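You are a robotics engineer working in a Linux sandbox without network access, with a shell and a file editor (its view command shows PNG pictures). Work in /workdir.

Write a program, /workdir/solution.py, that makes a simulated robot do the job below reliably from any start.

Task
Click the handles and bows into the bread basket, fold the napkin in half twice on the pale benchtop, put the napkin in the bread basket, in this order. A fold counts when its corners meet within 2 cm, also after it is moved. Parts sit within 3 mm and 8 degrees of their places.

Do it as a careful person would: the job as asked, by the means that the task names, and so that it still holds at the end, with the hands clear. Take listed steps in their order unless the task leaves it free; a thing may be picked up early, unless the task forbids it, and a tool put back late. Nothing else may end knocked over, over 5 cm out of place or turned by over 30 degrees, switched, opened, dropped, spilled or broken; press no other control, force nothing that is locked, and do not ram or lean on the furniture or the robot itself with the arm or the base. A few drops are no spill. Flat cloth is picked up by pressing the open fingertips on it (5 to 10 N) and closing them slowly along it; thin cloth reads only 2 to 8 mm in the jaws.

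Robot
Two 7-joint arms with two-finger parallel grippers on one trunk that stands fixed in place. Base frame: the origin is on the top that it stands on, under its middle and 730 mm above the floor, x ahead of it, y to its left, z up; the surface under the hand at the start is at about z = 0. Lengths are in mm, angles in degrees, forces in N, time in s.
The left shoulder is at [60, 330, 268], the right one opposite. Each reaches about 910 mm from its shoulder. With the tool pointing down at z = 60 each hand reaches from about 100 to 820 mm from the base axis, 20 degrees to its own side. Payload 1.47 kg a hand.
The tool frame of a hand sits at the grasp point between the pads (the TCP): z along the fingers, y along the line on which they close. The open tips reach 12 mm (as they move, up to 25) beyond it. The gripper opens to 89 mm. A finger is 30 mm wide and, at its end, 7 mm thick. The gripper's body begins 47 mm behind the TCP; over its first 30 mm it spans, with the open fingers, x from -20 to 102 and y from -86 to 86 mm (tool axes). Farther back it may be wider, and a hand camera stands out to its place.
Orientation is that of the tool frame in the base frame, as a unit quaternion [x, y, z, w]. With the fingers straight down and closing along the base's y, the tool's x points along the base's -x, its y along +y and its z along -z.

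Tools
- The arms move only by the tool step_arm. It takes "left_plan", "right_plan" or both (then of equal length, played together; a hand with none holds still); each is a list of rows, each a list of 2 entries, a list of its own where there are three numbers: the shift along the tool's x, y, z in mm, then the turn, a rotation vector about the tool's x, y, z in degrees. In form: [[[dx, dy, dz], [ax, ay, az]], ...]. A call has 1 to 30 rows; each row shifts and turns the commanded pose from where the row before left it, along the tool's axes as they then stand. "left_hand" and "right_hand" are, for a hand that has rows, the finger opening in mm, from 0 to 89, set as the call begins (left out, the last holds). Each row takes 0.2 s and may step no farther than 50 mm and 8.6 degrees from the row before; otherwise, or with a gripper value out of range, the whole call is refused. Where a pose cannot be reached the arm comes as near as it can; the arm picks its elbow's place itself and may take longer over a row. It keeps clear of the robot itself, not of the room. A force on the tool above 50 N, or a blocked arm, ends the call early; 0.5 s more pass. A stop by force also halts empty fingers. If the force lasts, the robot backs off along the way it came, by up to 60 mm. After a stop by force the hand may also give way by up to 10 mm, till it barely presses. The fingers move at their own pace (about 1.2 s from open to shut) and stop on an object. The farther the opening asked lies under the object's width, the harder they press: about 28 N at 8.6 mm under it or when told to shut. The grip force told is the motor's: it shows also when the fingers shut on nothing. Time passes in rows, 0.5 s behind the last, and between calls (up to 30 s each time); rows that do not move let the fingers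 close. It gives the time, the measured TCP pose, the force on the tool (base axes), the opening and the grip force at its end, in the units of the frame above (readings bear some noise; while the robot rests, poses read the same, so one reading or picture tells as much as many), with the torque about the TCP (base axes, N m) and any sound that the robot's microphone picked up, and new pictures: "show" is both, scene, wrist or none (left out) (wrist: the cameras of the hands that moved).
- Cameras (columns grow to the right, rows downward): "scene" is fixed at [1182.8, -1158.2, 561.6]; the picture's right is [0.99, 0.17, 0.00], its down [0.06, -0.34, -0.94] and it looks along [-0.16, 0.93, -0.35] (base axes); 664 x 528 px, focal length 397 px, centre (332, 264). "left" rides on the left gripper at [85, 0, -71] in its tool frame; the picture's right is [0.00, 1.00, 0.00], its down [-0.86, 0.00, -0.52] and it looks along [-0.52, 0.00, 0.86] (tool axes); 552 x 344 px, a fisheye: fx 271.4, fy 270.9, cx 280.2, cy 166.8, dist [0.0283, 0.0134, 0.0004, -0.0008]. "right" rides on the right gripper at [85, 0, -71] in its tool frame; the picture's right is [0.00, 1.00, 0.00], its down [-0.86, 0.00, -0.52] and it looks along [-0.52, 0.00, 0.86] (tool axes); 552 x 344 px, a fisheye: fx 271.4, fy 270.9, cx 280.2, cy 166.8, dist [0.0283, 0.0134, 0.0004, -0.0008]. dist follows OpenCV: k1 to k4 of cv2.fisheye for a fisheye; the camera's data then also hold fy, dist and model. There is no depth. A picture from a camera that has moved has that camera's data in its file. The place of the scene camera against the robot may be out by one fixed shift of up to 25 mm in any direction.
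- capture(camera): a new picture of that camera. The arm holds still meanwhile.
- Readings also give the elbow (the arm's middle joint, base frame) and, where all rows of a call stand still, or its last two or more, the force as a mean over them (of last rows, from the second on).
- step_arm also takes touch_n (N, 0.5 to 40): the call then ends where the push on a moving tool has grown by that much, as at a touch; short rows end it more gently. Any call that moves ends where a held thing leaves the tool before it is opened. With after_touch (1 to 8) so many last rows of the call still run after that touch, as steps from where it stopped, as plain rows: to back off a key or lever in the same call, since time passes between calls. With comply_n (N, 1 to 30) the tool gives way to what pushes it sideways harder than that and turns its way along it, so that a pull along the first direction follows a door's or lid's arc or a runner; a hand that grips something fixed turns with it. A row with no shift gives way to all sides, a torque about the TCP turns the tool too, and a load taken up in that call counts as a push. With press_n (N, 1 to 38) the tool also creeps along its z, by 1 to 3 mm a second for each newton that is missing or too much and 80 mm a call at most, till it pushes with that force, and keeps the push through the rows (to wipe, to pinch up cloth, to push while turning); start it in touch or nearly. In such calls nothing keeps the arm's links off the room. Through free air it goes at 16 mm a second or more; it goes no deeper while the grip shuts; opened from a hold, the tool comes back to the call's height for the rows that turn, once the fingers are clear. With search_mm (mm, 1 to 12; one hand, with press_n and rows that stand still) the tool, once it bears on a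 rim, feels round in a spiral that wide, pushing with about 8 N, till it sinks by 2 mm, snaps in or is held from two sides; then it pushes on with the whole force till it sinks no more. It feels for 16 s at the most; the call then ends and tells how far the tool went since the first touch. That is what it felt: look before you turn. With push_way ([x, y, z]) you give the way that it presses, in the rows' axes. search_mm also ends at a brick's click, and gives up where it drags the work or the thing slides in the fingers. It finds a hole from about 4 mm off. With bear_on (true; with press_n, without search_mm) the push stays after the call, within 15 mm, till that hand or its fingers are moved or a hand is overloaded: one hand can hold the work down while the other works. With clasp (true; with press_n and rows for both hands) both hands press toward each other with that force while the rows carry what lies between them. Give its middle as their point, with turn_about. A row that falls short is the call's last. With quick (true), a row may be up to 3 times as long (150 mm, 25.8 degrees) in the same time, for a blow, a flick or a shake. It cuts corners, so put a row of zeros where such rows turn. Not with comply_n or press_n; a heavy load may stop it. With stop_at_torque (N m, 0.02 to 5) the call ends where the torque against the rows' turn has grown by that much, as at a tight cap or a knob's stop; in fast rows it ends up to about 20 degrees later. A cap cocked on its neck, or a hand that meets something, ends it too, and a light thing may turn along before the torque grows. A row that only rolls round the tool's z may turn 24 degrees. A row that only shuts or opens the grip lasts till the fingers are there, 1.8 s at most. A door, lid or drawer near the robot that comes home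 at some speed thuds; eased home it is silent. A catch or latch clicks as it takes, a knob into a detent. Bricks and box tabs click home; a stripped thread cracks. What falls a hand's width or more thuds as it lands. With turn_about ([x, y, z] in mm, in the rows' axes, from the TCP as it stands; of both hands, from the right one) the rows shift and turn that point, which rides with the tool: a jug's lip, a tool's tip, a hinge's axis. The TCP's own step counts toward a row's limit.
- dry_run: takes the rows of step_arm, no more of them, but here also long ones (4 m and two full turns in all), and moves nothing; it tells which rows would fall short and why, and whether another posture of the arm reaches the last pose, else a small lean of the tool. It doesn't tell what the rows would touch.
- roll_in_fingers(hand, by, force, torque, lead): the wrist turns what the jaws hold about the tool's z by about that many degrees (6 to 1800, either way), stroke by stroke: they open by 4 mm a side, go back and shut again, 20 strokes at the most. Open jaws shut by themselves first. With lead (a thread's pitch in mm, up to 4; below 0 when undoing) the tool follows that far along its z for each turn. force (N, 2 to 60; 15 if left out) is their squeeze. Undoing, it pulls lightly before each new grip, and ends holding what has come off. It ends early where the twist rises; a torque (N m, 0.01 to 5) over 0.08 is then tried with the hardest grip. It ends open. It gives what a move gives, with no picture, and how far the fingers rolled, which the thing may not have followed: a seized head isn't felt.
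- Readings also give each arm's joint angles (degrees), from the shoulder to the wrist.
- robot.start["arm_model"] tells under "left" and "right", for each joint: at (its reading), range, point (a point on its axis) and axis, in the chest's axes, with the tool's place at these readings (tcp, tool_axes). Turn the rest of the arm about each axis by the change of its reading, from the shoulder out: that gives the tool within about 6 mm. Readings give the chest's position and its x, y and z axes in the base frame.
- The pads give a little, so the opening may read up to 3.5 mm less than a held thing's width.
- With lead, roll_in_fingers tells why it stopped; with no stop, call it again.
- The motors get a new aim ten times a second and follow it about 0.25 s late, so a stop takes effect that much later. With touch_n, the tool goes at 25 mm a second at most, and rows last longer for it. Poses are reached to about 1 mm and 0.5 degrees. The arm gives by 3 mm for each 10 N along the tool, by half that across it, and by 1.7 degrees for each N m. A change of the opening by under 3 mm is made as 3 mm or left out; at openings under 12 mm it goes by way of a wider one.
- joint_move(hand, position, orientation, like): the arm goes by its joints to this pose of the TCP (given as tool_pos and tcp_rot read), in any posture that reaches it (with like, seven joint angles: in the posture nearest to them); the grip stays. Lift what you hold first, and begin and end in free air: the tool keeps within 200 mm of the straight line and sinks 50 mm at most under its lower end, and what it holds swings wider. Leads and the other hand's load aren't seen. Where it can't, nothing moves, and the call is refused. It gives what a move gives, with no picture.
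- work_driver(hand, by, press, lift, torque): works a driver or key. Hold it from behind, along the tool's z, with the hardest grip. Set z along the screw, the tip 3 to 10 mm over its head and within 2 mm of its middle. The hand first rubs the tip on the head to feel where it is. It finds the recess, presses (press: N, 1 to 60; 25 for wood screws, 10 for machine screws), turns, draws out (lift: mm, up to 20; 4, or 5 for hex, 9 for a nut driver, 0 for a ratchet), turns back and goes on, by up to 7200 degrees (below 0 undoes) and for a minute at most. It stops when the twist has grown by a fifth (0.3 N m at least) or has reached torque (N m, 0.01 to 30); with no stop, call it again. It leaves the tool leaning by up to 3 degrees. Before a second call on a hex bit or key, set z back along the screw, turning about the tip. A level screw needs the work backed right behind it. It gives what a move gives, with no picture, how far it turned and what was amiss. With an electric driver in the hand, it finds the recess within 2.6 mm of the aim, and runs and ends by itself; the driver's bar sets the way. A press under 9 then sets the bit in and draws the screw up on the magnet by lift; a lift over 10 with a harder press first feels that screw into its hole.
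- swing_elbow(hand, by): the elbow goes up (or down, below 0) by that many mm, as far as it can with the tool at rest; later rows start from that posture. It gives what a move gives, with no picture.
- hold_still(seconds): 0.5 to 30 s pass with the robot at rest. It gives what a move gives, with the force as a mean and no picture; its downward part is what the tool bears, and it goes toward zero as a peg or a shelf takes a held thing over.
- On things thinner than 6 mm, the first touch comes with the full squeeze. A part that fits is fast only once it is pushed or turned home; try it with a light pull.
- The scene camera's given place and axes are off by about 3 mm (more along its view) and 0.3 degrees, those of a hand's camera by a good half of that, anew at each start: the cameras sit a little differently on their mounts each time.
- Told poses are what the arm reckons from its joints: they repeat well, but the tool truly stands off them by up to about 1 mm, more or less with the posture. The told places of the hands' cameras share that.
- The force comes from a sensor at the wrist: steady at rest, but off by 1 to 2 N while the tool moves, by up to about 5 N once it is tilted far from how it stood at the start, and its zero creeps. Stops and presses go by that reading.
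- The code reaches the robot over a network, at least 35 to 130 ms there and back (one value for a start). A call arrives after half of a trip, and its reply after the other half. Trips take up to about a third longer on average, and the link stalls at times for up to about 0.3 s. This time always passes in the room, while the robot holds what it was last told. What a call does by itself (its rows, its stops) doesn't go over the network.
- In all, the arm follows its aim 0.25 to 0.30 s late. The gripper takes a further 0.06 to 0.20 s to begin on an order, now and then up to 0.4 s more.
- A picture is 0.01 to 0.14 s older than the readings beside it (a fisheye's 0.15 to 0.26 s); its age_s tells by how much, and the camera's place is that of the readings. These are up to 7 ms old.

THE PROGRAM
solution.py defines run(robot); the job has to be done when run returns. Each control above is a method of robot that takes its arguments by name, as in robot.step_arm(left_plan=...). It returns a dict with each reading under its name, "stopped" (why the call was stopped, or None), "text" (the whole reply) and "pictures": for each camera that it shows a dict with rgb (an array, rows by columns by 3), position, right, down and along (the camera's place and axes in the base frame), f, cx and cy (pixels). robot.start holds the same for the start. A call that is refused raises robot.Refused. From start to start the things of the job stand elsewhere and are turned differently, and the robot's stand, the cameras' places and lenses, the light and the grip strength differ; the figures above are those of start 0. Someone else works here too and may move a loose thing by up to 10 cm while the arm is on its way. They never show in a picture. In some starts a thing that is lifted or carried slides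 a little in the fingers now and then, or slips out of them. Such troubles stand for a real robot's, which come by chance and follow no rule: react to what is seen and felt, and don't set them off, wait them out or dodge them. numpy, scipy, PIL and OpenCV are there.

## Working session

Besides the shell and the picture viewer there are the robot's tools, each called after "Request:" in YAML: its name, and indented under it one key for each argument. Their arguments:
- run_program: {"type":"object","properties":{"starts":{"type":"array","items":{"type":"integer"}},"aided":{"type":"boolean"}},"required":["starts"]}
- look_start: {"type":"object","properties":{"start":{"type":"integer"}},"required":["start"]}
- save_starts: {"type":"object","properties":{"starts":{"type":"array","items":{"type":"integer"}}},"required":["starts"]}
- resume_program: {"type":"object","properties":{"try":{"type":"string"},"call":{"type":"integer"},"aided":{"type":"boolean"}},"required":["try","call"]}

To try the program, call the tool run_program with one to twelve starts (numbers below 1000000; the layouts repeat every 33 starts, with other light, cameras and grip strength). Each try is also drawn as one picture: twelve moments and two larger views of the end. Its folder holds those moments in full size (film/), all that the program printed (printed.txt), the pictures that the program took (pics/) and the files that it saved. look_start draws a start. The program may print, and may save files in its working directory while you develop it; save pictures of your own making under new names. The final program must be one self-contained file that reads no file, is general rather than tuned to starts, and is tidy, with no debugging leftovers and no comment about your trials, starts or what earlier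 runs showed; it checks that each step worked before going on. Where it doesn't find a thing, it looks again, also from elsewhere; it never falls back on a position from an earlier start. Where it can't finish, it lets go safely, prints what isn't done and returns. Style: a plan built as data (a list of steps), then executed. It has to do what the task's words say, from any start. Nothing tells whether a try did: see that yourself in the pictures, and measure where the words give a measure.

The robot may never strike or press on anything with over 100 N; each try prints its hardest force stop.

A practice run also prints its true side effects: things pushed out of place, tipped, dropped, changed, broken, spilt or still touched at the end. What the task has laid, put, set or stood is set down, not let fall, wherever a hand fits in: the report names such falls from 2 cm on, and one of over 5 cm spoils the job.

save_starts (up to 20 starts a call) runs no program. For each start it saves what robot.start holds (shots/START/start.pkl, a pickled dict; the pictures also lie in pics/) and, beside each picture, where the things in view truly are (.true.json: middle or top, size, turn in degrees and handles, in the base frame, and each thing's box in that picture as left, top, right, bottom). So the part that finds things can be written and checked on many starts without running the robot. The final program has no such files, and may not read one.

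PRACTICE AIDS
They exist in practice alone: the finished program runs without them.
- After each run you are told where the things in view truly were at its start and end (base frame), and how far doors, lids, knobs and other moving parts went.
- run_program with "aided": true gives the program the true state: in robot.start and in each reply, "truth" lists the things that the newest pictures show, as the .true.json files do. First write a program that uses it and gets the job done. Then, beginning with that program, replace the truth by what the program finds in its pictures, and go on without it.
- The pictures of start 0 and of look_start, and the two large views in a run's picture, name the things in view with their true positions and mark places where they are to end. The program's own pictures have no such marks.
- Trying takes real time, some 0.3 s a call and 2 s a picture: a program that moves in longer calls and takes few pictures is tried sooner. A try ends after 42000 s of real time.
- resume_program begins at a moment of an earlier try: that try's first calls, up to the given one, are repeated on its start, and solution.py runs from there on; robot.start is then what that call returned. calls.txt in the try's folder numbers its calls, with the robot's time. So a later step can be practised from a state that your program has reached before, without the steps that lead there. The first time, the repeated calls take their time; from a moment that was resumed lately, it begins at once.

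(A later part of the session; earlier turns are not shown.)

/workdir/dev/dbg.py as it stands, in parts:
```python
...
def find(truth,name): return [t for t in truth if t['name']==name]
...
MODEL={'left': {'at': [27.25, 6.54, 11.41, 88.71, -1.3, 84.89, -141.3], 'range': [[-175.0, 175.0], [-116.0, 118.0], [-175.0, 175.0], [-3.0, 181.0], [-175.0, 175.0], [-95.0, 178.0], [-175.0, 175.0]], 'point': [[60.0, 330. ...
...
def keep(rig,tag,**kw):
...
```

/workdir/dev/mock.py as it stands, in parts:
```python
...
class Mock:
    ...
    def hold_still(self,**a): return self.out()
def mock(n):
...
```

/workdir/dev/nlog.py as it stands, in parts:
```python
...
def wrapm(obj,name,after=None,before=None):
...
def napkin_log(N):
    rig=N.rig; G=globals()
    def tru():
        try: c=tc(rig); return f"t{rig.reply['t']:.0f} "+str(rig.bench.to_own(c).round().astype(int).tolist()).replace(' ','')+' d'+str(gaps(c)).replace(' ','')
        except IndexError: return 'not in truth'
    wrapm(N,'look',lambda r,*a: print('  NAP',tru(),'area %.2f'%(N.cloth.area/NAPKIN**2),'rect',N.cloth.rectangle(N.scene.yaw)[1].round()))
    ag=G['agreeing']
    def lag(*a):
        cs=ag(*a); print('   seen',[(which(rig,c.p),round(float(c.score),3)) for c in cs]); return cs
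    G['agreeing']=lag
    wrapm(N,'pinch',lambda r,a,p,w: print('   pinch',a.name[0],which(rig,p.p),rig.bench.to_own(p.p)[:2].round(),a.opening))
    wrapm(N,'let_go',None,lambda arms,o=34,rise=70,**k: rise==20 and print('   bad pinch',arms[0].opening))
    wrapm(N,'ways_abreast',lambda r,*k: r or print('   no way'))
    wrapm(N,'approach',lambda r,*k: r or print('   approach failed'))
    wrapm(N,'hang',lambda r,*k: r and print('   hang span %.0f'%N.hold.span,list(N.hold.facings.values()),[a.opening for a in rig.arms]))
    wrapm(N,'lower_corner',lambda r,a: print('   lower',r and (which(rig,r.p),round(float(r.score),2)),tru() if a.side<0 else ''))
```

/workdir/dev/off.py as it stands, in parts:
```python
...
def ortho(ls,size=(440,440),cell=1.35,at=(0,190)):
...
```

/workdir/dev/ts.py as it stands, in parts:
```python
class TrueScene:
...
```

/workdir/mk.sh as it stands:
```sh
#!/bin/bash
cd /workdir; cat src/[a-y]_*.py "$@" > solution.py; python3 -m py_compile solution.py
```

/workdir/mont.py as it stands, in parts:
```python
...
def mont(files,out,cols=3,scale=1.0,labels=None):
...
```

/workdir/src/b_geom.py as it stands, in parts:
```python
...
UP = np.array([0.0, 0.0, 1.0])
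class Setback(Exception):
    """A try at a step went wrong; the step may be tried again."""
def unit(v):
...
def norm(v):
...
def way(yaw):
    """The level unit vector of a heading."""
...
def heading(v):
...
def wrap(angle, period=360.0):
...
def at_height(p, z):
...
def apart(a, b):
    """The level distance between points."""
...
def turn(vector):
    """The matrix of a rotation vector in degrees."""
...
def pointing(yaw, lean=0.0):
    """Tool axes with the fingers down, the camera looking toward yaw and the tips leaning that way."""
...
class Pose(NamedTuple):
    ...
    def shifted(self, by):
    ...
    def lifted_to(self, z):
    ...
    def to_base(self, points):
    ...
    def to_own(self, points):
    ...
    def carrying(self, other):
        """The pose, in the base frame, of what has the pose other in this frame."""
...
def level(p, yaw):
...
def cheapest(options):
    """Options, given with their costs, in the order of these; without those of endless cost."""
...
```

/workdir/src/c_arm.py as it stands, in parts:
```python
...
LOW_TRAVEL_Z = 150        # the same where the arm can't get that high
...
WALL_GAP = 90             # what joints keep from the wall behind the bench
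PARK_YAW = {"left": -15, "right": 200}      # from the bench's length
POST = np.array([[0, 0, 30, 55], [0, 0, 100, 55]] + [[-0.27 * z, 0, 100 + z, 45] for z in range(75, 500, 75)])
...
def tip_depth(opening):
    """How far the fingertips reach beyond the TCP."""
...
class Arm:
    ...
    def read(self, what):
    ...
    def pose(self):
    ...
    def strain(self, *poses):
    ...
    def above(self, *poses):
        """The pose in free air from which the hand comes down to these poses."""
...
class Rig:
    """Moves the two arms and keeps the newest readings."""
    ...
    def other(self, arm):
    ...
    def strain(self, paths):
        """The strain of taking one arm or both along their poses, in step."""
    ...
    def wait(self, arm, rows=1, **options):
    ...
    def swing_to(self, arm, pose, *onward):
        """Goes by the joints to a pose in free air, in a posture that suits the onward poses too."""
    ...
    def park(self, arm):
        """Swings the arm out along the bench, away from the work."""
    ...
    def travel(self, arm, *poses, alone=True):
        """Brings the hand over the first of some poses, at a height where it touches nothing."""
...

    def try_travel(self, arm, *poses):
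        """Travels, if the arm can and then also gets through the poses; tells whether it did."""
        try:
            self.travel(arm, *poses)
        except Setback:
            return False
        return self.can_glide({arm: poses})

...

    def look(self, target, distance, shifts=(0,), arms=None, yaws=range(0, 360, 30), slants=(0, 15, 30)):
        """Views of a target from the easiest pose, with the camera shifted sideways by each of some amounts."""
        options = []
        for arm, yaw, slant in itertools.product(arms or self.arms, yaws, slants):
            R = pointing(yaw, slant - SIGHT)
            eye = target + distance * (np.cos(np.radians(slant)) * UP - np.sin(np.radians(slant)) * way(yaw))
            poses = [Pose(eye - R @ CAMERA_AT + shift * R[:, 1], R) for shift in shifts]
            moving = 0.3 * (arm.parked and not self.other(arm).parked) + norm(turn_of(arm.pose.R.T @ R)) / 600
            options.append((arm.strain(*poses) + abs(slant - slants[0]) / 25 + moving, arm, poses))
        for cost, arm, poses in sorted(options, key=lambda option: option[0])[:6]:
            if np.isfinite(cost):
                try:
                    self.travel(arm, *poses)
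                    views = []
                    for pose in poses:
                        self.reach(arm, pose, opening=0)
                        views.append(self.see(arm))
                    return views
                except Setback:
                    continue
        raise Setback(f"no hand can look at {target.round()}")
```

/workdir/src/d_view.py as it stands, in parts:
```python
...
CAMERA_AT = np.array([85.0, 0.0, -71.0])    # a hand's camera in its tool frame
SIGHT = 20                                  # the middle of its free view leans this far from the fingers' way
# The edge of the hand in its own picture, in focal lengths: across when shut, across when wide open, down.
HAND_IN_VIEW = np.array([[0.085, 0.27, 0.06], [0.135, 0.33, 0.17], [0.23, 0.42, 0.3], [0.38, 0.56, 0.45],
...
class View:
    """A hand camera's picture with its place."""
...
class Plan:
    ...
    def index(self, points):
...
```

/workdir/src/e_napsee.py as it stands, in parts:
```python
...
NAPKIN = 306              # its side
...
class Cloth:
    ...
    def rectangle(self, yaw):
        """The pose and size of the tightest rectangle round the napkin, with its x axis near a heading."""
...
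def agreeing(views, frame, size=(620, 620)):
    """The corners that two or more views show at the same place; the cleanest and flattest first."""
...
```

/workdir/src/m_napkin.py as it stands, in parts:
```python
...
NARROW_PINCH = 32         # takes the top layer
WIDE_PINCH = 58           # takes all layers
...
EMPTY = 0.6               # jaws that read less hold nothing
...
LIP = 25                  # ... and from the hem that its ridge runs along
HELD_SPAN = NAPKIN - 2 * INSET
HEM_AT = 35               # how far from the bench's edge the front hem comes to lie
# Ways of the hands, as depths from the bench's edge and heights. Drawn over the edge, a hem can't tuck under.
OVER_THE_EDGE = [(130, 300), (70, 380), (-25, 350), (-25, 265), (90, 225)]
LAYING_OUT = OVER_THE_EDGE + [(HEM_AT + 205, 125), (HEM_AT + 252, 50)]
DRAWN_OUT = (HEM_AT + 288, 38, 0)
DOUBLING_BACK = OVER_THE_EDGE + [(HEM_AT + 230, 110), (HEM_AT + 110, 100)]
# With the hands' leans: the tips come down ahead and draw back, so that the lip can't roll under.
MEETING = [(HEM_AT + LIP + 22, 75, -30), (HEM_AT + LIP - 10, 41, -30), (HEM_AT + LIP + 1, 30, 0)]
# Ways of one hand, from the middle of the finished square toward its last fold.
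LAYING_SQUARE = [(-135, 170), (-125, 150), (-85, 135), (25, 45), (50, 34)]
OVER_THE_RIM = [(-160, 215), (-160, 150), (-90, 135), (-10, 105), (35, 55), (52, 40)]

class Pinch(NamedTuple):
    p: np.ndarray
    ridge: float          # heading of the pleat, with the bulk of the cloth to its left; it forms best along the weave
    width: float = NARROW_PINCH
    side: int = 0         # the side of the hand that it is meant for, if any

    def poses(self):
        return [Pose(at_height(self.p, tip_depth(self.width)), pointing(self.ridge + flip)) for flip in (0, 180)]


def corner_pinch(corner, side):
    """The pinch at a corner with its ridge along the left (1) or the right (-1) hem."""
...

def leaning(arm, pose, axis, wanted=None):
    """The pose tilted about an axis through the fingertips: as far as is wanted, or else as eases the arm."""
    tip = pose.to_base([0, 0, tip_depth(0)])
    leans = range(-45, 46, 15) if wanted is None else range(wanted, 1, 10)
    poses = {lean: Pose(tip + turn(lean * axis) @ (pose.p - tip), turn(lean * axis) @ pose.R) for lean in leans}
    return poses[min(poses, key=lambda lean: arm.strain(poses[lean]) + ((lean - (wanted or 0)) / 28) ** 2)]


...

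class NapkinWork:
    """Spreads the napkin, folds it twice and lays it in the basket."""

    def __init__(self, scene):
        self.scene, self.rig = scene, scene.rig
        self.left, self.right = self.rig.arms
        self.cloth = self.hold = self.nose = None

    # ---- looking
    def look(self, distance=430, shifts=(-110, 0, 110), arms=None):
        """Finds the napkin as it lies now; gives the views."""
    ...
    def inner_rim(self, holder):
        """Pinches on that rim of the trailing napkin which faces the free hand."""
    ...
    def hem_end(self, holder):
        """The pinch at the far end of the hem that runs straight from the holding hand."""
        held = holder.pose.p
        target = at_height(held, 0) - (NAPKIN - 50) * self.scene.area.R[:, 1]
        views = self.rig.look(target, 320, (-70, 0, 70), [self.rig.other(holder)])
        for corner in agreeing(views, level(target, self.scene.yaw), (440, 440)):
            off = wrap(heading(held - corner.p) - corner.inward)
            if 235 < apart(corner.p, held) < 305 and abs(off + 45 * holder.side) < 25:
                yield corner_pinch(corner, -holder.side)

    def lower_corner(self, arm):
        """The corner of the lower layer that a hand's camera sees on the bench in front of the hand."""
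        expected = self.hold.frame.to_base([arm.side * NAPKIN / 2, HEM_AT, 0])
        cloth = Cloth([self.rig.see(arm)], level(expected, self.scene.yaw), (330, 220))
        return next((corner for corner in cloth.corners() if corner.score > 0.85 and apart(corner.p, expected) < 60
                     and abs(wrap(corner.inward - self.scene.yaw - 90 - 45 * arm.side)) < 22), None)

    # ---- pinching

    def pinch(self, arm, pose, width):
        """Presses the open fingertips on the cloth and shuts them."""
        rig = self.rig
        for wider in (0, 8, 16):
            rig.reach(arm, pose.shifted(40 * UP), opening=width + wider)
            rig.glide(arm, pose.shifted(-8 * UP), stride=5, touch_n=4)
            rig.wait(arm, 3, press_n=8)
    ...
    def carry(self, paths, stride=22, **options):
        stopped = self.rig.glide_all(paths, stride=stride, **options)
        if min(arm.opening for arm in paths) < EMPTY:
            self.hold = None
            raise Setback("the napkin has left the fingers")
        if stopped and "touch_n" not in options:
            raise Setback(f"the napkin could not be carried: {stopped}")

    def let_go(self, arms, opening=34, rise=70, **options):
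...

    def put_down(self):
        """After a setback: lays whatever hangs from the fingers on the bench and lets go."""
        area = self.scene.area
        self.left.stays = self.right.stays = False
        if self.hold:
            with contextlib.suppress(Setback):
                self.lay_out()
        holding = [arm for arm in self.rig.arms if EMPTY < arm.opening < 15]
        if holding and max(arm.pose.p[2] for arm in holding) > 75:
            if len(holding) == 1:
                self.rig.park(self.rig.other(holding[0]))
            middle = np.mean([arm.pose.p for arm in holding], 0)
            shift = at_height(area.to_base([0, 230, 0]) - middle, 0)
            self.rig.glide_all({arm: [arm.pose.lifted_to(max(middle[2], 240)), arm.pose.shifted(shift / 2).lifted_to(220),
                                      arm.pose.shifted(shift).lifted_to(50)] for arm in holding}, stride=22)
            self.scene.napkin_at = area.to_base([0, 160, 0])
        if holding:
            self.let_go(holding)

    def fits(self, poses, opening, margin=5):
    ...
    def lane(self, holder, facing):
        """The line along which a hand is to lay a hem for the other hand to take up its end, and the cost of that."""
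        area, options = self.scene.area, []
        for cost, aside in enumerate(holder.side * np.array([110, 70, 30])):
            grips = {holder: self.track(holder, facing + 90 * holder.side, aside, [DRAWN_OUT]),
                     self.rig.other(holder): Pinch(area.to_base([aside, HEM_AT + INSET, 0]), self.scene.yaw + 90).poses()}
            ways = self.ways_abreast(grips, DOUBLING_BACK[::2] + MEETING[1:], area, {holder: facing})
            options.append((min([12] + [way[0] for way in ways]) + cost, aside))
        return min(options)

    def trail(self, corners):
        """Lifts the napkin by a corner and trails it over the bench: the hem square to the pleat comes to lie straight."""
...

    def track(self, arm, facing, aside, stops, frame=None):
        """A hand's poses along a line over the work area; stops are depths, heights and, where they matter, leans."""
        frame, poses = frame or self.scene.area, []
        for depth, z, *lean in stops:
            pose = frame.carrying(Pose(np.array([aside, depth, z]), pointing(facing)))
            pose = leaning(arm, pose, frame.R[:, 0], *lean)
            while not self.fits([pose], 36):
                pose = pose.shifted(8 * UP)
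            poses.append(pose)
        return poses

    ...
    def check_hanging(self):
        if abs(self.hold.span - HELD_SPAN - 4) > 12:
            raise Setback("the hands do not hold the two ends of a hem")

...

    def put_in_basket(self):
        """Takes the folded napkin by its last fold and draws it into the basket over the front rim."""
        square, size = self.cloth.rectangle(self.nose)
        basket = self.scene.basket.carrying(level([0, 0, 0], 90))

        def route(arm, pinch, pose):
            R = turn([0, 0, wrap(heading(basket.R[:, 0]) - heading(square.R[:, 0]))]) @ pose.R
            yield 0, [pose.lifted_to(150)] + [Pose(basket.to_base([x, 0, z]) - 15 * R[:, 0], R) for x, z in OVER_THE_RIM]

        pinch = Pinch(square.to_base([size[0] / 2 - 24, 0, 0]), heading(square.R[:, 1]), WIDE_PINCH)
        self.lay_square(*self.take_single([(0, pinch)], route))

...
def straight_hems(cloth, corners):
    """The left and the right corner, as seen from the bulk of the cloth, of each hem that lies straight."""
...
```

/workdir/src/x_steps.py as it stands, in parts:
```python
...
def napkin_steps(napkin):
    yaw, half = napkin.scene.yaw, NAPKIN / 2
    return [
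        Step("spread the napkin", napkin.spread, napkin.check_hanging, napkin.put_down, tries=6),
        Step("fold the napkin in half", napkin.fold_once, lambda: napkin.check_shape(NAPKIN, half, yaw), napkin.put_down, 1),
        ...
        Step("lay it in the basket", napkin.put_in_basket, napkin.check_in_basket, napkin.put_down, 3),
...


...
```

View /tmp/m.png

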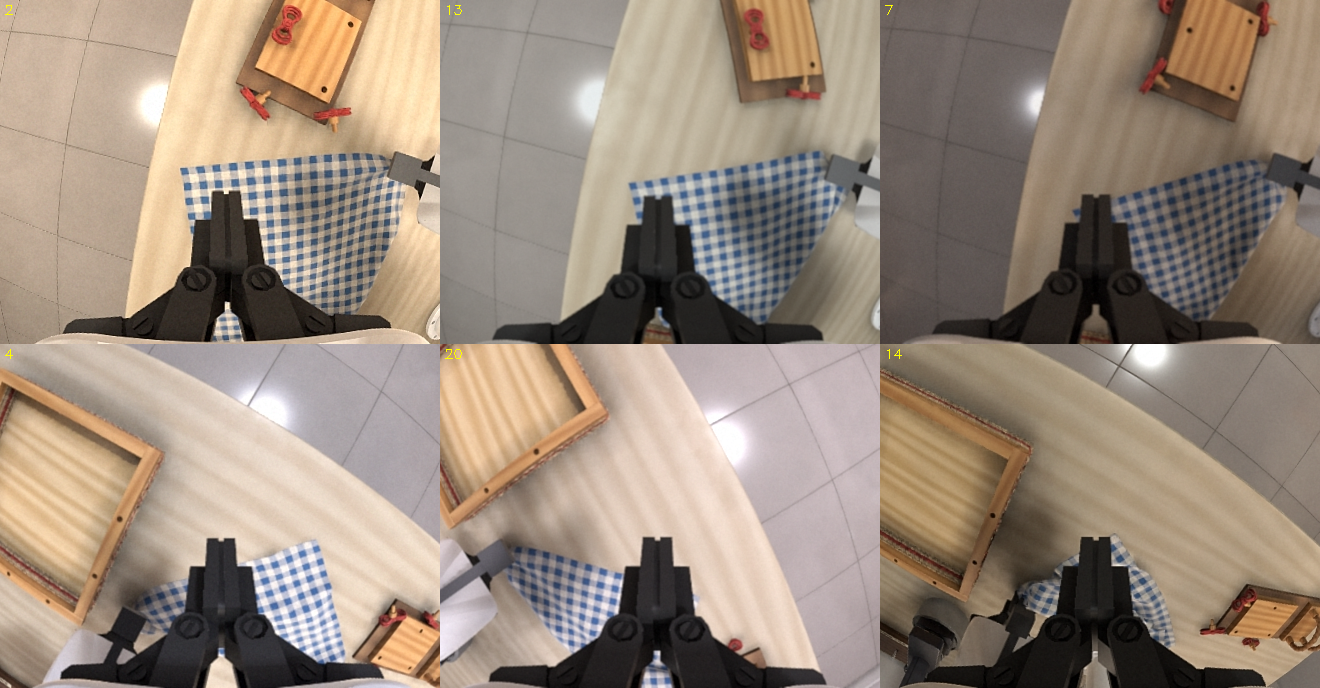

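```bash
cd /workdir && python3 - <<'EOF'
def edit(f,*pairs):
    s=open(f).read()
    for a,b in pairs:
        assert a in s,a
        s=s.replace(a,b)
    open(f,'w').write(s)
edit('src/c_arm.py',("yaws=range(0, 360, 30), slants=(0, 15, 30)):","sight=WIDE_SIGHT, yaws=range(0, 360, 30), slants=(0, 15, 30)):"),("slant - SIGHT","slant - sight"),
 ("PARK_YAW =","WIDE_SIGHT, SPOT_SIGHT = 20, 43       # leans from the fingers' way: of the middle of a hand's view, of a spot clear of them\nPARK_YAW ="))
edit('src/d_view.py',("SIGHT = 20                                  # the middle of its free view leans this far from the fingers' way\n",""))
edit('src/m_napkin.py',("target = at_height(held, 0) - (NAPKIN - 50) * self.scene.area.R[:, 1]","target = at_height(held, 0) - self.scene.area.R @ [50 * holder.side, NAPKIN - 60, 0]"),
 ("self.rig.look(target, 320, (-70, 0, 70), [self.rig.other(holder)])","self.rig.look(target, 380, (-80, 0, 80), [self.rig.other(holder)], SPOT_SIGHT)"),
 ("if abs(self.hold.span - HELD_SPAN - 4) > 12:","if abs(self.hold.span - HELD_SPAN - 7) > 14:"))
EOF
cat > dev/ed.py <<'EOF'
def edit(f,*pairs):
    s=open(f).read()
    for a,b in pairs:
        assert a in s,a
        s=s.replace(a,b)
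    open(f,'w').write(s)
EOF
cat >> dev/ts.py <<'EOF'
def rescene(robot,bench=(559,36,135)):
    robot.start.setdefault('arm_model',MODEL); r=robot.hold_still(seconds=0.5); r.pop('pictures',None); robot.start.update(r)
    rig=Rig(robot); B=rig.bench=level([*bench[:2],0],bench[2]); k=B.to_base([310,215,23])
    T=[dict(name='bread basket',centre=k,yaw=bench[2])]; cap=robot.capture
    def see(arm):
        r=cap(camera=arm.name); rig.truth=r.get('truth'); rig.pic=r['pictures'][arm.name]; keep(rig,'v',o=arm.opening); return View(rig.pic,arm.opening)
    rig.see=see
    return rig,TrueScene(rig,T)
def c4(rig,tag,cam='right'):
    for c in (cam,'scene'):
        r=rig.robot.capture(camera=c); t=find(r['truth'],'napkin')
        if t: break
    c=rig.bench.to_own(np.array(t[0]['own_corners'])); d=norm(c[:,None]-c)
    print(f'  {tag:8s}',str(c.round().astype(int).tolist()).replace(' ',''),'max %.0f'%d.max(),[a.opening for a in rig.arms if not a.parked])
    return c
EOF
cat > dev/h2.py <<'EOF'
@guarded
def run(robot):
    rig,scene=rescene(robot); L,R=rig.arms; B=rig.bench; by=scene.yaw; N=NapkinWork(scene); L.parked=True
    c=c4(rig,'start'); a,b=c[:2].mean(0),c[2:].mean(0); tilt=heading(a-b); mid=(a+b)/2+PINCH_AT*way(tilt+90)
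    P=min(Pinch(B.to_base(mid),by+tilt+90,WIDTH).poses(),key=R.strain); rig.travel(R,P); N.pinch(R,P,WIDTH); c4(rig,'pinched')
    Rm=turn([0,0,-tilt])@P.R; at=lambda x,z:Pose(B.to_base([-75-x,125,z]),Rm)
    N.carry({R:[P.lifted_to(185)]},stride=15)
    for name,path in PATHS:
        N.carry({R:[R.pose.lifted_to(185),at(*path[0])]},stride=15); rig.wait(R,4); c4(rig,'hang')
        N.carry({R:[at(*x) for x in path[1:]]},stride=15); c4(rig,name)
    N.let_go([R]); c4(rig,'up')
S=[(-215,185),(-205,174),(-85,138),(25,45),(50,34)]
WIDTH,PINCH_AT=58,76
PATHS=[('S',S),('S',S)]
EOF
./mk.sh dev/dbg.py dev/ts.py dev/h2.py
```

```text
(no output)
```

Request:
resume_program:
  try: "041_start13"
  call: 99
  aided: true

```text
start 13: the program ran to its end; ended at 216 s after 2 calls; force stops 0; side effects: none; picture: runs/042_start13/film.png
truly, at the start (base frame, mm): rope handle middle [762.0, -318.0, 44.0], turned 160.0 degrees; rope handle middle [714.0, -302.0, 44.0], turned 160.0 degrees; twine bow middle [643.0, -343.0, 18.0], turned 46.0 degrees; twine bow middle [622.0, -232.0, 25.0], turned 160.0 degrees; twine bow middle [538.0, -259.0, 20.0], turned -121.0 degrees; napkin middle [331.0, -230.0, 14.0], its own corners [[470.0, -168.0, 1.0], [417.0, -215.0, 1.0], [173.0, -256.0, 1.0], [355.0, -283.0, 1.0]], 26% lying open; pale benchtop top [276.0, -247.0, 0.0], turned 135.0 degrees; bread basket top [187.0, 103.0, 5.0], turned 135.0 degrees; bread basket middle [187.0, 103.0, 23.0], turned 135.0 degrees
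truly, at the end (base frame, mm): rope handle middle [762.0, -318.0, 44.0], turned 160.0 degrees; rope handle middle [714.0, -302.0, 44.0], turned 160.0 degrees; twine bow middle [643.0, -343.0, 18.0], turned 46.0 degrees; twine bow middle [622.0, -232.0, 25.0], turned 160.0 degrees; twine bow middle [538.0, -259.0, 20.0], turned -121.0 degrees; napkin middle [494.0, -47.0, 3.0], its own corners [[441.0, 117.0, 3.0], [438.0, 112.0, 1.0], [646.0, -118.0, 1.0], [649.0, -115.0, 1.0]], 48% lying open; pale benchtop top [276.0, -247.0, 0.0], turned 135.0 degrees; lantern foot middle [389.0, -764.0, 83.0], turned 135.0 degrees; handle board middle [658.0, -282.0, 11.0], turned 160.0 degrees; wound flower pot middle [283.0, -657.0, 38.0], turned 135.0 degrees; bread basket middle [187.0, 103.0, 23.0], turned 135.0 degrees; dyed twine ball middle [432.0, -891.0, 34.0], turned -5.0 degrees
  start    [[141,26,3],[139,32,1],[-170,47,1],[-170,43,1]] max 312 [35.6]
EXC Setback('the left arm is in the way') [('run', 1187), ('travel', 400), ('swing_to', 382)]
```

```bash
cd /workdir && sed -i 's/; L.parked=True//' dev/h2.py && ./mk.sh dev/dbg.py dev/ts.py dev/h2.py
```

```text
(no output)
```

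Request:
resume_program:
  try: "041_start13"
  call: 99
  aided: true

```text
start 13: the program ran to its end; ended at 268 s after 25 calls; force stops 0; side effects: none; picture: runs/043_start13/film.png
truly, at the start (base frame, mm): rope handle middle [762.0, -318.0, 44.0], turned 160.0 degrees; rope handle middle [714.0, -302.0, 44.0], turned 160.0 degrees; twine bow middle [643.0, -343.0, 18.0], turned 46.0 degrees; twine bow middle [622.0, -232.0, 25.0], turned 160.0 degrees; twine bow middle [538.0, -259.0, 20.0], turned -121.0 degrees; napkin middle [331.0, -230.0, 14.0], its own corners [[470.0, -168.0, 1.0], [417.0, -215.0, 1.0], [173.0, -256.0, 1.0], [355.0, -283.0, 1.0]], 26% lying open; pale benchtop top [276.0, -247.0, 0.0], turned 135.0 degrees; bread basket top [187.0, 103.0, 5.0], turned 135.0 degrees; bread basket middle [187.0, 103.0, 23.0], turned 135.0 degrees
truly, at the end (base frame, mm): rope handle middle [762.0, -318.0, 44.0], turned 160.0 degrees; rope handle middle [714.0, -302.0, 44.0], turned 160.0 degrees; twine bow middle [643.0, -343.0, 18.0], turned 46.0 degrees; twine bow middle [622.0, -232.0, 25.0], turned 160.0 degrees; twine bow middle [538.0, -259.0, 20.0], turned -121.0 degrees; napkin middle [526.0, -98.0, 5.0], its own corners [[535.0, 17.0, 1.0], [518.0, 7.0, 3.0], [508.0, -4.0, 1.0], [519.0, 0.0, 1.0]], 28% lying open; pale benchtop top [276.0, -247.0, 0.0], turned 135.0 degrees; bread basket top [187.0, 103.0, 5.0], turned 135.0 degrees; handle board middle [658.0, -282.0, 11.0], turned 160.0 degrees
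  start    [[141,26,3],[139,32,1],[-170,47,1],[-170,43,1]] max 312 [0.0, 35.6]
  pinched  [[117,24,2],[117,31,1],[-145,42,1],[-141,37,2]] max 263 [2.7]
  hang     [[168,40,33],[156,49,27],[133,61,23],[134,52,28]] max 41 [2.7]
  S        [[4,33,1],[9,49,2],[10,66,1],[4,54,1]] max 34 [2.7]
  hang     [[179,45,31],[160,48,25],[141,56,22],[141,46,25]] max 41 [2.7]
  S        [[2,32,1],[7,49,3],[8,64,1],[3,54,1]] max 33 [2.7]
  up       [[4,30,1],[8,49,3],[8,64,1],[3,54,1]] max 34 [34.0]
```

```bash
cd /workdir && sed -i 's/^WIDTH,PINCH_AT=58,76/WIDTH,PINCH_AT=58,45/; s/^PATHS=.*/PATHS=[("S",S)]/; s/B.to_base(\[-75-x,125,z\])/B.to_base([-75-x,49+PINCH_AT,z])/; s/    N.let_go(\[R\]); c4(rig,.up.)/    N.let_go([R]); c4(rig,"up"); rig.look(B.to_base([-75,125,0]),300,(0,),[R],SPOT_SIGHT)/' dev/h2.py && ./mk.sh dev/dbg.py dev/ts.py dev/h2.py
```

```text
(no output)
```

Request:
resume_program:
  try: "041_start13"
  call: 99
  aided: true

```text
start 13: the program ran to its end; ended at 260 s after 24 calls; force stops 0; side effects: none; picture: runs/044_start13/film.png
truly, at the start (base frame, mm): rope handle middle [762.0, -318.0, 44.0], turned 160.0 degrees; rope handle middle [714.0, -302.0, 44.0], turned 160.0 degrees; twine bow middle [643.0, -343.0, 18.0], turned 46.0 degrees; twine bow middle [622.0, -232.0, 25.0], turned 160.0 degrees; twine bow middle [538.0, -259.0, 20.0], turned -121.0 degrees; napkin middle [331.0, -230.0, 14.0], its own corners [[470.0, -168.0, 1.0], [417.0, -215.0, 1.0], [173.0, -256.0, 1.0], [355.0, -283.0, 1.0]], 26% lying open; pale benchtop top [276.0, -247.0, 0.0], turned 135.0 degrees; bread basket top [187.0, 103.0, 5.0], turned 135.0 degrees; bread basket middle [187.0, 103.0, 23.0], turned 135.0 degrees
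truly, at the end (base frame, mm): rope handle middle [762.0, -318.0, 44.0], turned 160.0 degrees; rope handle middle [714.0, -302.0, 44.0], turned 160.0 degrees; twine bow middle [643.0, -343.0, 18.0], turned 46.0 degrees; twine bow middle [622.0, -232.0, 25.0], turned 160.0 degrees; twine bow middle [538.0, -259.0, 20.0], turned -121.0 degrees; napkin middle [529.0, -89.0, 6.0], its own corners [[539.0, 18.0, 1.0], [521.0, 14.0, 3.0], [535.0, 11.0, 1.0], [558.0, 9.0, 1.0]], 27% lying open; pale benchtop top [276.0, -247.0, 0.0], turned 135.0 degrees; bread basket top [187.0, 103.0, 5.0], turned 135.0 degrees; handle board middle [658.0, -282.0, 11.0], turned 160.0 degrees; bread basket middle [187.0, 103.0, 23.0], turned 135.0 degrees
  start    [[141,26,3],[139,32,1],[-170,47,1],[-170,43,1]] max 312 [0.0, 35.6]
  pinched  [[107,6,1],[112,17,2],[-143,33,1],[-137,28,2]] max 255 [2.4]
  hang     [[141,40,32],[148,45,25],[122,47,31],[116,42,34]] max 34 [2.4]
  S        [[1,28,1],[11,42,3],[-1,34,1],[-18,20,1]] max 37 [2.4]
  up       [[1,27,1],[11,42,3],[-1,35,1],[-18,20,1]] max 37 [33.5]
```

```bash
cd /workdir && cat > dev/vc.py <<'EOF'
exec(open('/workdir/dev/off.py').read())
ims=[];labs=[]
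for a in sys.argv[1:]:
    r,*k=a.split(':'); L=[l for l in pickle.load(open('/workdir/runs/'+r+'/log.pkl','rb')) if l['tag']=='v']
    L=[l for l in L if float(k[0])-3<l['t']<float(k[0])+1] if k else L[-1:]
    c=Pose(*L[0]['bench']).to_own(np.array([x for x in L[-1]['truth'] if x['name']=='napkin'][0]['centre']))
    ims.append(ortho(L,(240,240),0.72,tuple(c[:2]))); labs.append(a)
mont(ims,'/tmp/m.png',4,1,labs)
EOF
python3 dev/vc.py 044_start13 041_start13:256 041_start2:249 041_start20:311
```

```text
(no output)
```

View /tmp/m.png

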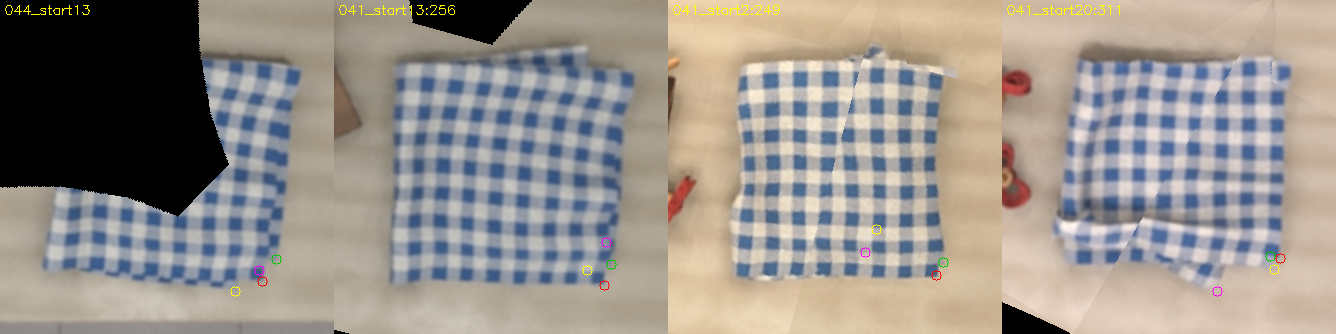

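```bash
cd /workdir && cp src/m_napkin.py dev/old_napkin3.py && python3 - <<'EOF'
exec(open('dev/ed.py').read())
f='src/m_napkin.py'; s=open(f).read()
def cut(a,b,new):
    global s
    i=s.index(a); j=s.index(b,i); s=s[:i]+new+s[j:]
cut('HELD_SPAN =','class Pinch','''HEM_AT = 35               # how far from the bench's edge the front hem comes to lie
CLOSE = 200               # of two hands nearer than this, one leans away
# Ways of the hands, as depths from the bench's edge and heights. Drawn over the edge, a hem can't tuck under.
LAYING_OUT = [(130, 300), (70, 380), (-25, 350), (-25, 265), (90, 225), (240, 125), (287, 50)]
DRAWN_OUT = (323, 38)
FOLDING = [(90, 200), (-25, 195), (-25, 132), (45, 118), (155, 48), (180, 36)]
OVER_THE_RIM = [(-160, 215), (-160, 150), (-90, 135), (-10, 105), (35, 55), (52, 40)]     # from the basket's middle


''')
cut('def leaning(','class NapkinWork','''def tilted(pose, vector):
    """The pose turned about the shut fingertips."""
    tip = pose.to_base([0, 0, tip_depth(0)])
    return Pose(tip + turn(vector) @ (pose.p - tip), turn(vector) @ pose.R)


class Hold(NamedTuple):
    """How the napkin hangs between both hands."""
    facings: dict         # of the hands' cameras, from the bench's length
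    tilts: dict           # of the hands about their closing lines
    span: float
    frame: Pose           # the hands keep to either side of its y axis


''')
cut('    def lower_corner','    # ---- pinching','')
cut('    def track(self','    def put_in_basket','''    def track(self, arm, facing, aside, stops, frame=None, tilt=0):
        """A hand's poses through some depths and heights over the work area, leant to and fro as eases the arm."""
        frame, poses = frame or self.scene.area, []
        for depth, z in stops:
            pose = frame.carrying(Pose(np.array([aside, depth, z]), pointing(facing)))
            pose = tilted(pose, tilt * pose.R[:, 1])
            leant = {lean: tilted(pose, lean * frame.R[:, 0]) for lean in (range(-45, 46, 15) if z > 40 else [0])}
            pose = leant[min(leant, key=lambda lean: arm.strain(leant[lean]) + (lean / 28) ** 2)]
            while not self.fits([pose], 36):
                pose = pose.shifted(8 * UP)
            poses.append(pose)
        return poses

    def abreast(self, hold, stops):
        return {arm: self.track(arm, hold.facings[arm], arm.side * hold.span / 2, stops, hold.frame, hold.tilts[arm])
                for arm in self.rig.arms}

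    def ways_abreast(self, grips, stops, frame, facings):
        """Yields the costs, grips, paths and holds with which both hands can go from some grips through some stops."""
        arms = self.rig.arms
        for poses in itertools.product(*(grips[arm] for arm in arms)):
            line, middle = poses[0].p - poses[1].p, (poses[0].p + poses[1].p) / 2
            twist, span = wrap(self.scene.yaw - heading(line)), norm(line[:2])
            if abs(twist) > 135 or not self.fits(poses, WIDE_PINCH if span < CLOSE else NARROW_PINCH):
                continue
            grip, halfway = dict(zip(arms, poses)), turn([0, 0, twist / 2])
            centre = at_height((middle + frame.to_base([0, stops[0][0], 0])) / 2, 0)
            nearest = {arm: 90 * round(wrap(heading(-grip[arm].R[:, 0]) + twist - self.scene.yaw) / 90) for arm in arms}
            for away in arms if span < CLOSE and not facings else [None]:
                tilts = {arm: 0 if arm is not away else -14 if grip[arm].R[:, 0] @ line * arm.side > 0 else 25 for arm in arms}
                hold = Hold({**nearest, **facings}, tilts, span, frame)
                paths = self.abreast(hold, stops)
                for arm in arms:
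                    pose = tilted(grip[arm], tilts[arm] * grip[arm].R[:, 1])
                    turning = Pose(centre + halfway @ at_height(pose.p - middle, 200), halfway @ pose.R)
                    paths[arm][:0] = pose.shifted(10 * UP), pose.lifted_to(LOW_TRAVEL_Z), turning
                yield self.rig.strain(paths) + any(tilts.values()) * max(tilts.values()) / 25, grip, paths, hold

    def take_pair(self, choices, stops, frame=None, facings=None):
        """Takes the napkin with both hands and lifts it. Each choice gives the free hands' pinches; facings is for a holding hand."""
        rig, facings, ways = self.rig, facings or {}, []
        for pinches in choices:
            grips = {arm: pinches[arm].poses() if arm in pinches else [arm.pose] for arm in rig.arms}
            self.left.stays = self.right.stays = False
            ways += [(*way, pinches) for way in self.ways_abreast(grips, stops, frame or self.scene.area, facings) if way[0] < 25]
        for _, grip, paths, hold, pinches in cheapest(ways)[:6]:
            self.left.stays, self.right.stays = self.left in facings, self.right in facings
            order = sorted(pinches, key=lambda arm: (not hold.tilts[arm], arm.parked))
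            for arm in order:
                outward = 60 * unit(at_height(grip[arm].p - grip[rig.other(arm)].p, 0)) * (hold.span < CLOSE)
                if not rig.try_travel(arm, grip[arm].shifted(outward).lifted_to(110), grip[arm], onward=paths[arm]):
                    break
                self.pinch(arm, grip[arm], pinches[arm].width)
                arm.stays = True
                if hold.tilts[arm]:
                    self.carry({arm: paths[arm][:1]})
            else:
                self.left.stays = self.right.stays = False
                self.carry({arm: path[1:4] for arm, path in paths.items()}, stride=20)
                return hold
            if arm is not order[0]:
                break
        raise Setback("the two hands do not get at the napkin")

    def hang(self, choices, frame=None, facings=None):
        """Hangs the napkin taut between both hands and draws it onto the bench."""
        hold = self.take_pair(choices, LAYING_OUT, frame, facings)
        self.carry(self.abreast(hold._replace(span=NAPKIN), LAYING_OUT[:1]), stride=5, touch_n=4)
        self.carry(self.abreast(hold._replace(span=apart(self.left.pose.p, self.right.pose.p) - 6), LAYING_OUT[1:]))
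        self.scene.napkin_at = hold.frame.to_base([0, HEM_AT + NAPKIN / 2, 0])

    # ---- steps

    def open_out(self, corners):
        """Takes a corner, lays one of its hems straight and hangs the napkin from that."""
        area = self.scene.area
        holder, facing, aside = self.trail(corners)
        helper, holder.stays = self.rig.other(holder), True
        lane = area.shifted((aside - 110 * holder.side) * area.R[:, 0])
        self.hang([{helper: pinch} for pinch in self.inner_rim(holder)], lane, {holder: facing + 90 * holder.side})
        self.let_go([helper], 45)
        self.carry({holder: self.track(holder, facing + 90 * holder.side, area.to_own(holder.pose.p)[0], [DRAWN_OUT])}, stride=15)
        holder.stays = True
        self.hang([{helper: pinch} for pinch in self.hem_end(holder)], area, {holder: facing})

    def spread(self):
        """Opens the napkin out, round after round, till a half of it lies flat."""
        for _ in range(4):
            corners = agreeing(self.look(), self.cloth.plan.frame)
            self.hems = [hem for hem in flat_halves(self.cloth, corners)]
            if self.hems:
                return
            ends = [{self.left: corner_pinch(a, side), self.right: corner_pinch(b, -side)}
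                    for hem in straight_hems(self.cloth, corners) for side, (a, b) in ((1, hem), (-1, hem[::-1]))]
            try:
                try:
                    self.hang(ends)
                except Setback:
                    if self.holding():
                        raise
                    self.open_out(corners)
            except Setback as setback:
                print(f"  while spreading: {setback}")
            self.put_down()

    def check_spread(self):
        if not self.hems:
            raise Setback("the napkin would not open out")

    def fold(self, lines):
        """Lifts the napkin by the ends of a centre line, so that its halves fall together, and lays it on its side."""
        hold = self.take_pair([dict(zip(self.rig.arms, ends)) for line in lines for ends in (line, line[::-1])], FOLDING)
        self.carry(self.abreast(hold, FOLDING[1:3]), stride=15)
        self.rig.wait(self.left, 3)
        self.carry(self.abreast(hold, FOLDING[3:]), stride=15)
        self.let_go(self.rig.arms)
        self.scene.napkin_at = hold.frame.to_base([0, FOLDING[-1][0] - 60, 0])

    def fold_once(self):
        self.fold([[Pinch(hem.to_base([side * (NAPKIN / 2 - 22), NAPKIN / 2, 0]), heading(hem.R[:, 0])) for side in (1, -1)]
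                   for hem in self.hems])

    def fold_again(self):
        strip, size = self.cloth.rectangle(self.scene.yaw)
        self.fold([[Pinch(strip.to_base([0, side * (size[1] / 2 - 24), 0]), heading(strip.R[:, 1]), WIDE_PINCH) for side in (1, -1)]])
        self.nose = self.scene.yaw + 90

''')
cut('        if self.hold:\n            with contextlib','        if holding and max','        holding = self.holding()\n')
s=s.replace('''    def put_down(self):
        """After a setback: lays whatever''','''    def holding(self):
        return [arm for arm in self.rig.arms if EMPTY < arm.opening < 15]

    def put_down(self):
        """Lays whatever''').replace("            self.hold = None\n","").replace("        self.hold = None\n","").replace("self.cloth = self.hold = self.nose = None","self.cloth = self.hems = self.nose = None")
s=s.replace("DOUBLING_BACK[::2] + MEETING[1:], area, {holder: facing})","LAYING_OUT[::2], area, {holder: facing})")
s+='''def flat_halves(cloth, corners):
    """The frames of those hems behind which a good half of the napkin lies flat and whole."""
    for left, right in straight_hems(cloth, corners):
        hem = level((left.p + right.p) / 2, heading(left.p - right.p))
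        rim = hem.to_base([(side * NAPKIN / 2, depth, 0) for side in (1, -1) for depth in range(0, 220, 20)]
                          + [(x, 0, 0) for x in range(-120, 121, 40)])
        if cloth.area > 0.8 * NAPKIN ** 2 and apart(rim[:, None], cloth.outline).min(1).max() < 18:
            yield hem


'''
open(f,'w').write(s)
edit('src/c_arm.py',('''    def try_travel(self, arm, *poses):
        """Travels, if the arm can and then also gets through the poses; tells whether it did."""
        try:
            self.travel(arm, *poses)''','''    def try_travel(self, arm, *poses, onward=()):
        """Travels, if the arm can and then also gets through the poses; tells whether it did."""
        try:
            self.park(self.other(arm))
            stays, self.other(arm).stays = self.other(arm).stays, False
            try:
                self.swing_to(arm, arm.above(*poses), *poses, *onward)
            finally:
                self.other(arm).stays = stays'''))
edit('src/x_steps.py',('napkin.check_hanging','napkin.check_spread'))
n=open('dev/nlog.py').read(); n=n[:n.index("    wrapm(N,'ways_abreast'")]+"""    wrapm(N,'take_pair',lambda h,*k: print('   pair span %.0f'%h.span,list(h.facings.values()),list(h.tilts.values()),[a.opening for a in rig.arms]))
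"""
open('dev/nlog.py','w').write(n)
EOF
cat > /tmp/mf.py <<'EOF'
exec(open('/workdir/dev/mock.py').read())
import time
for n in map(int,sys.argv[1:]):
    m,rig,scene=mock(n); N=NapkinWork(scene); B=rig.bench; t0=time.time()
    wa=N.ways_abreast
    def w2(*a):
        r=list(wa(*a)); print(' ',[(round(float(s),1),list(h.facings.values()),list(h.tilts.values())) for s,g,p,h in cheapest(r)[:3]],end=''); return r
    N.ways_abreast=w2; print(n,end='')
    class C: pass
    try:
        N.hems=[B.carrying(level([0,25,0],0))]; N.fold_once(); print(' ok')
        N.cloth=C(); N.cloth.rectangle=lambda y:(B.carrying(level([0,120,0],0)),np.array([316,158])); N.fold_again(); print(' ok %.0fs'%(time.time()-t0))
    except Setback as e: print(' FAIL',e)
EOF
(python3 /tmp/mf.py 2 4 14 > /tmp/o1 2>&1 &  python3 /tmp/mf.py 17 18 20 > /tmp/o2 2>&1; wait); cat /tmp/o1 /tmp/o2 | cut -c1-260 | uniq
```

```text
2  [(0.7, [0, 0], [0, 0]), (1.1, [0, -180], [0, 0])]  [] ok
  []  [(6.4, [0, 0], [0, -14]), (9.3, [-180, 0], [0, -14]), (11.0, [0, -180], [0, 25])] ok 4s
4  [(2.1, [0, -180], [0, 0]), (2.3, [0, 0], [0, 0])]  [] ok
  [(2.8, [0, 0], [0, -14]), (5.2, [0, 0], [25, 0]), (6.9, [0, -180], [0, 25])]  [(3.4, [-180, -180], [-14, 0]), (7.1, [-180, -180], [0, 25]), (10.0, [0, -180], [0, 25])] ok 4s
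14  [(8.2, [0, 0], [0, 0]), (11.3, [0, -180], [0, 0])]  [] ok
  [(6.1, [0, 0], [0, -14]), (9.7, [0, -180], [0, 25])]  [(7.7, [-180, -180], [-14, 0]), (12.4, [-180, -180], [0, 25]), (14.4, [0, -180], [0, 25])] FAIL the two hands do not get at the napkin
17  [(3.7, [0, -180], [0, 0]), (5.0, [0, 0], [0, 0])]  [] ok
  [(12.7, [0, 0], [25, 0]), (15.5, [0, -180], [25, 0])]  [(3.7, [-180, -180], [-14, 0]), (7.4, [-180, -180], [0, 25]), (7.9, [0, -180], [25, 0])] FAIL the two hands do not get at the napkin
18  [(3.7, [0, -180], [0, 0]), (3.8, [0, 0], [0, 0])]  [] ok
  [(4.2, [0, 0], [0, -14]), (7.3, [0, 0], [25, 0]), (8.1, [0, -180], [0, 25])]  [(5.3, [-180, -180], [-14, 0]), (9.4, [-180, -180], [0, 25]), (11.9, [0, -180], [0, 25])] FAIL the two hands do not get at the napkin
20  [(3.6, [0, -180], [0, 0]), (4.0, [0, 0], [0, 0])]  [] ok
  [(4.1, [0, 0], [0, -14]), (6.6, [0, 0], [25, 0]), (8.1, [0, -180], [0, 25])]  [(4.6, [-180, -180], [-14, 0]), (6.4, [-180, -180], [0, 25]), (9.0, [0, -180], [0, 25])] ok 4s
```

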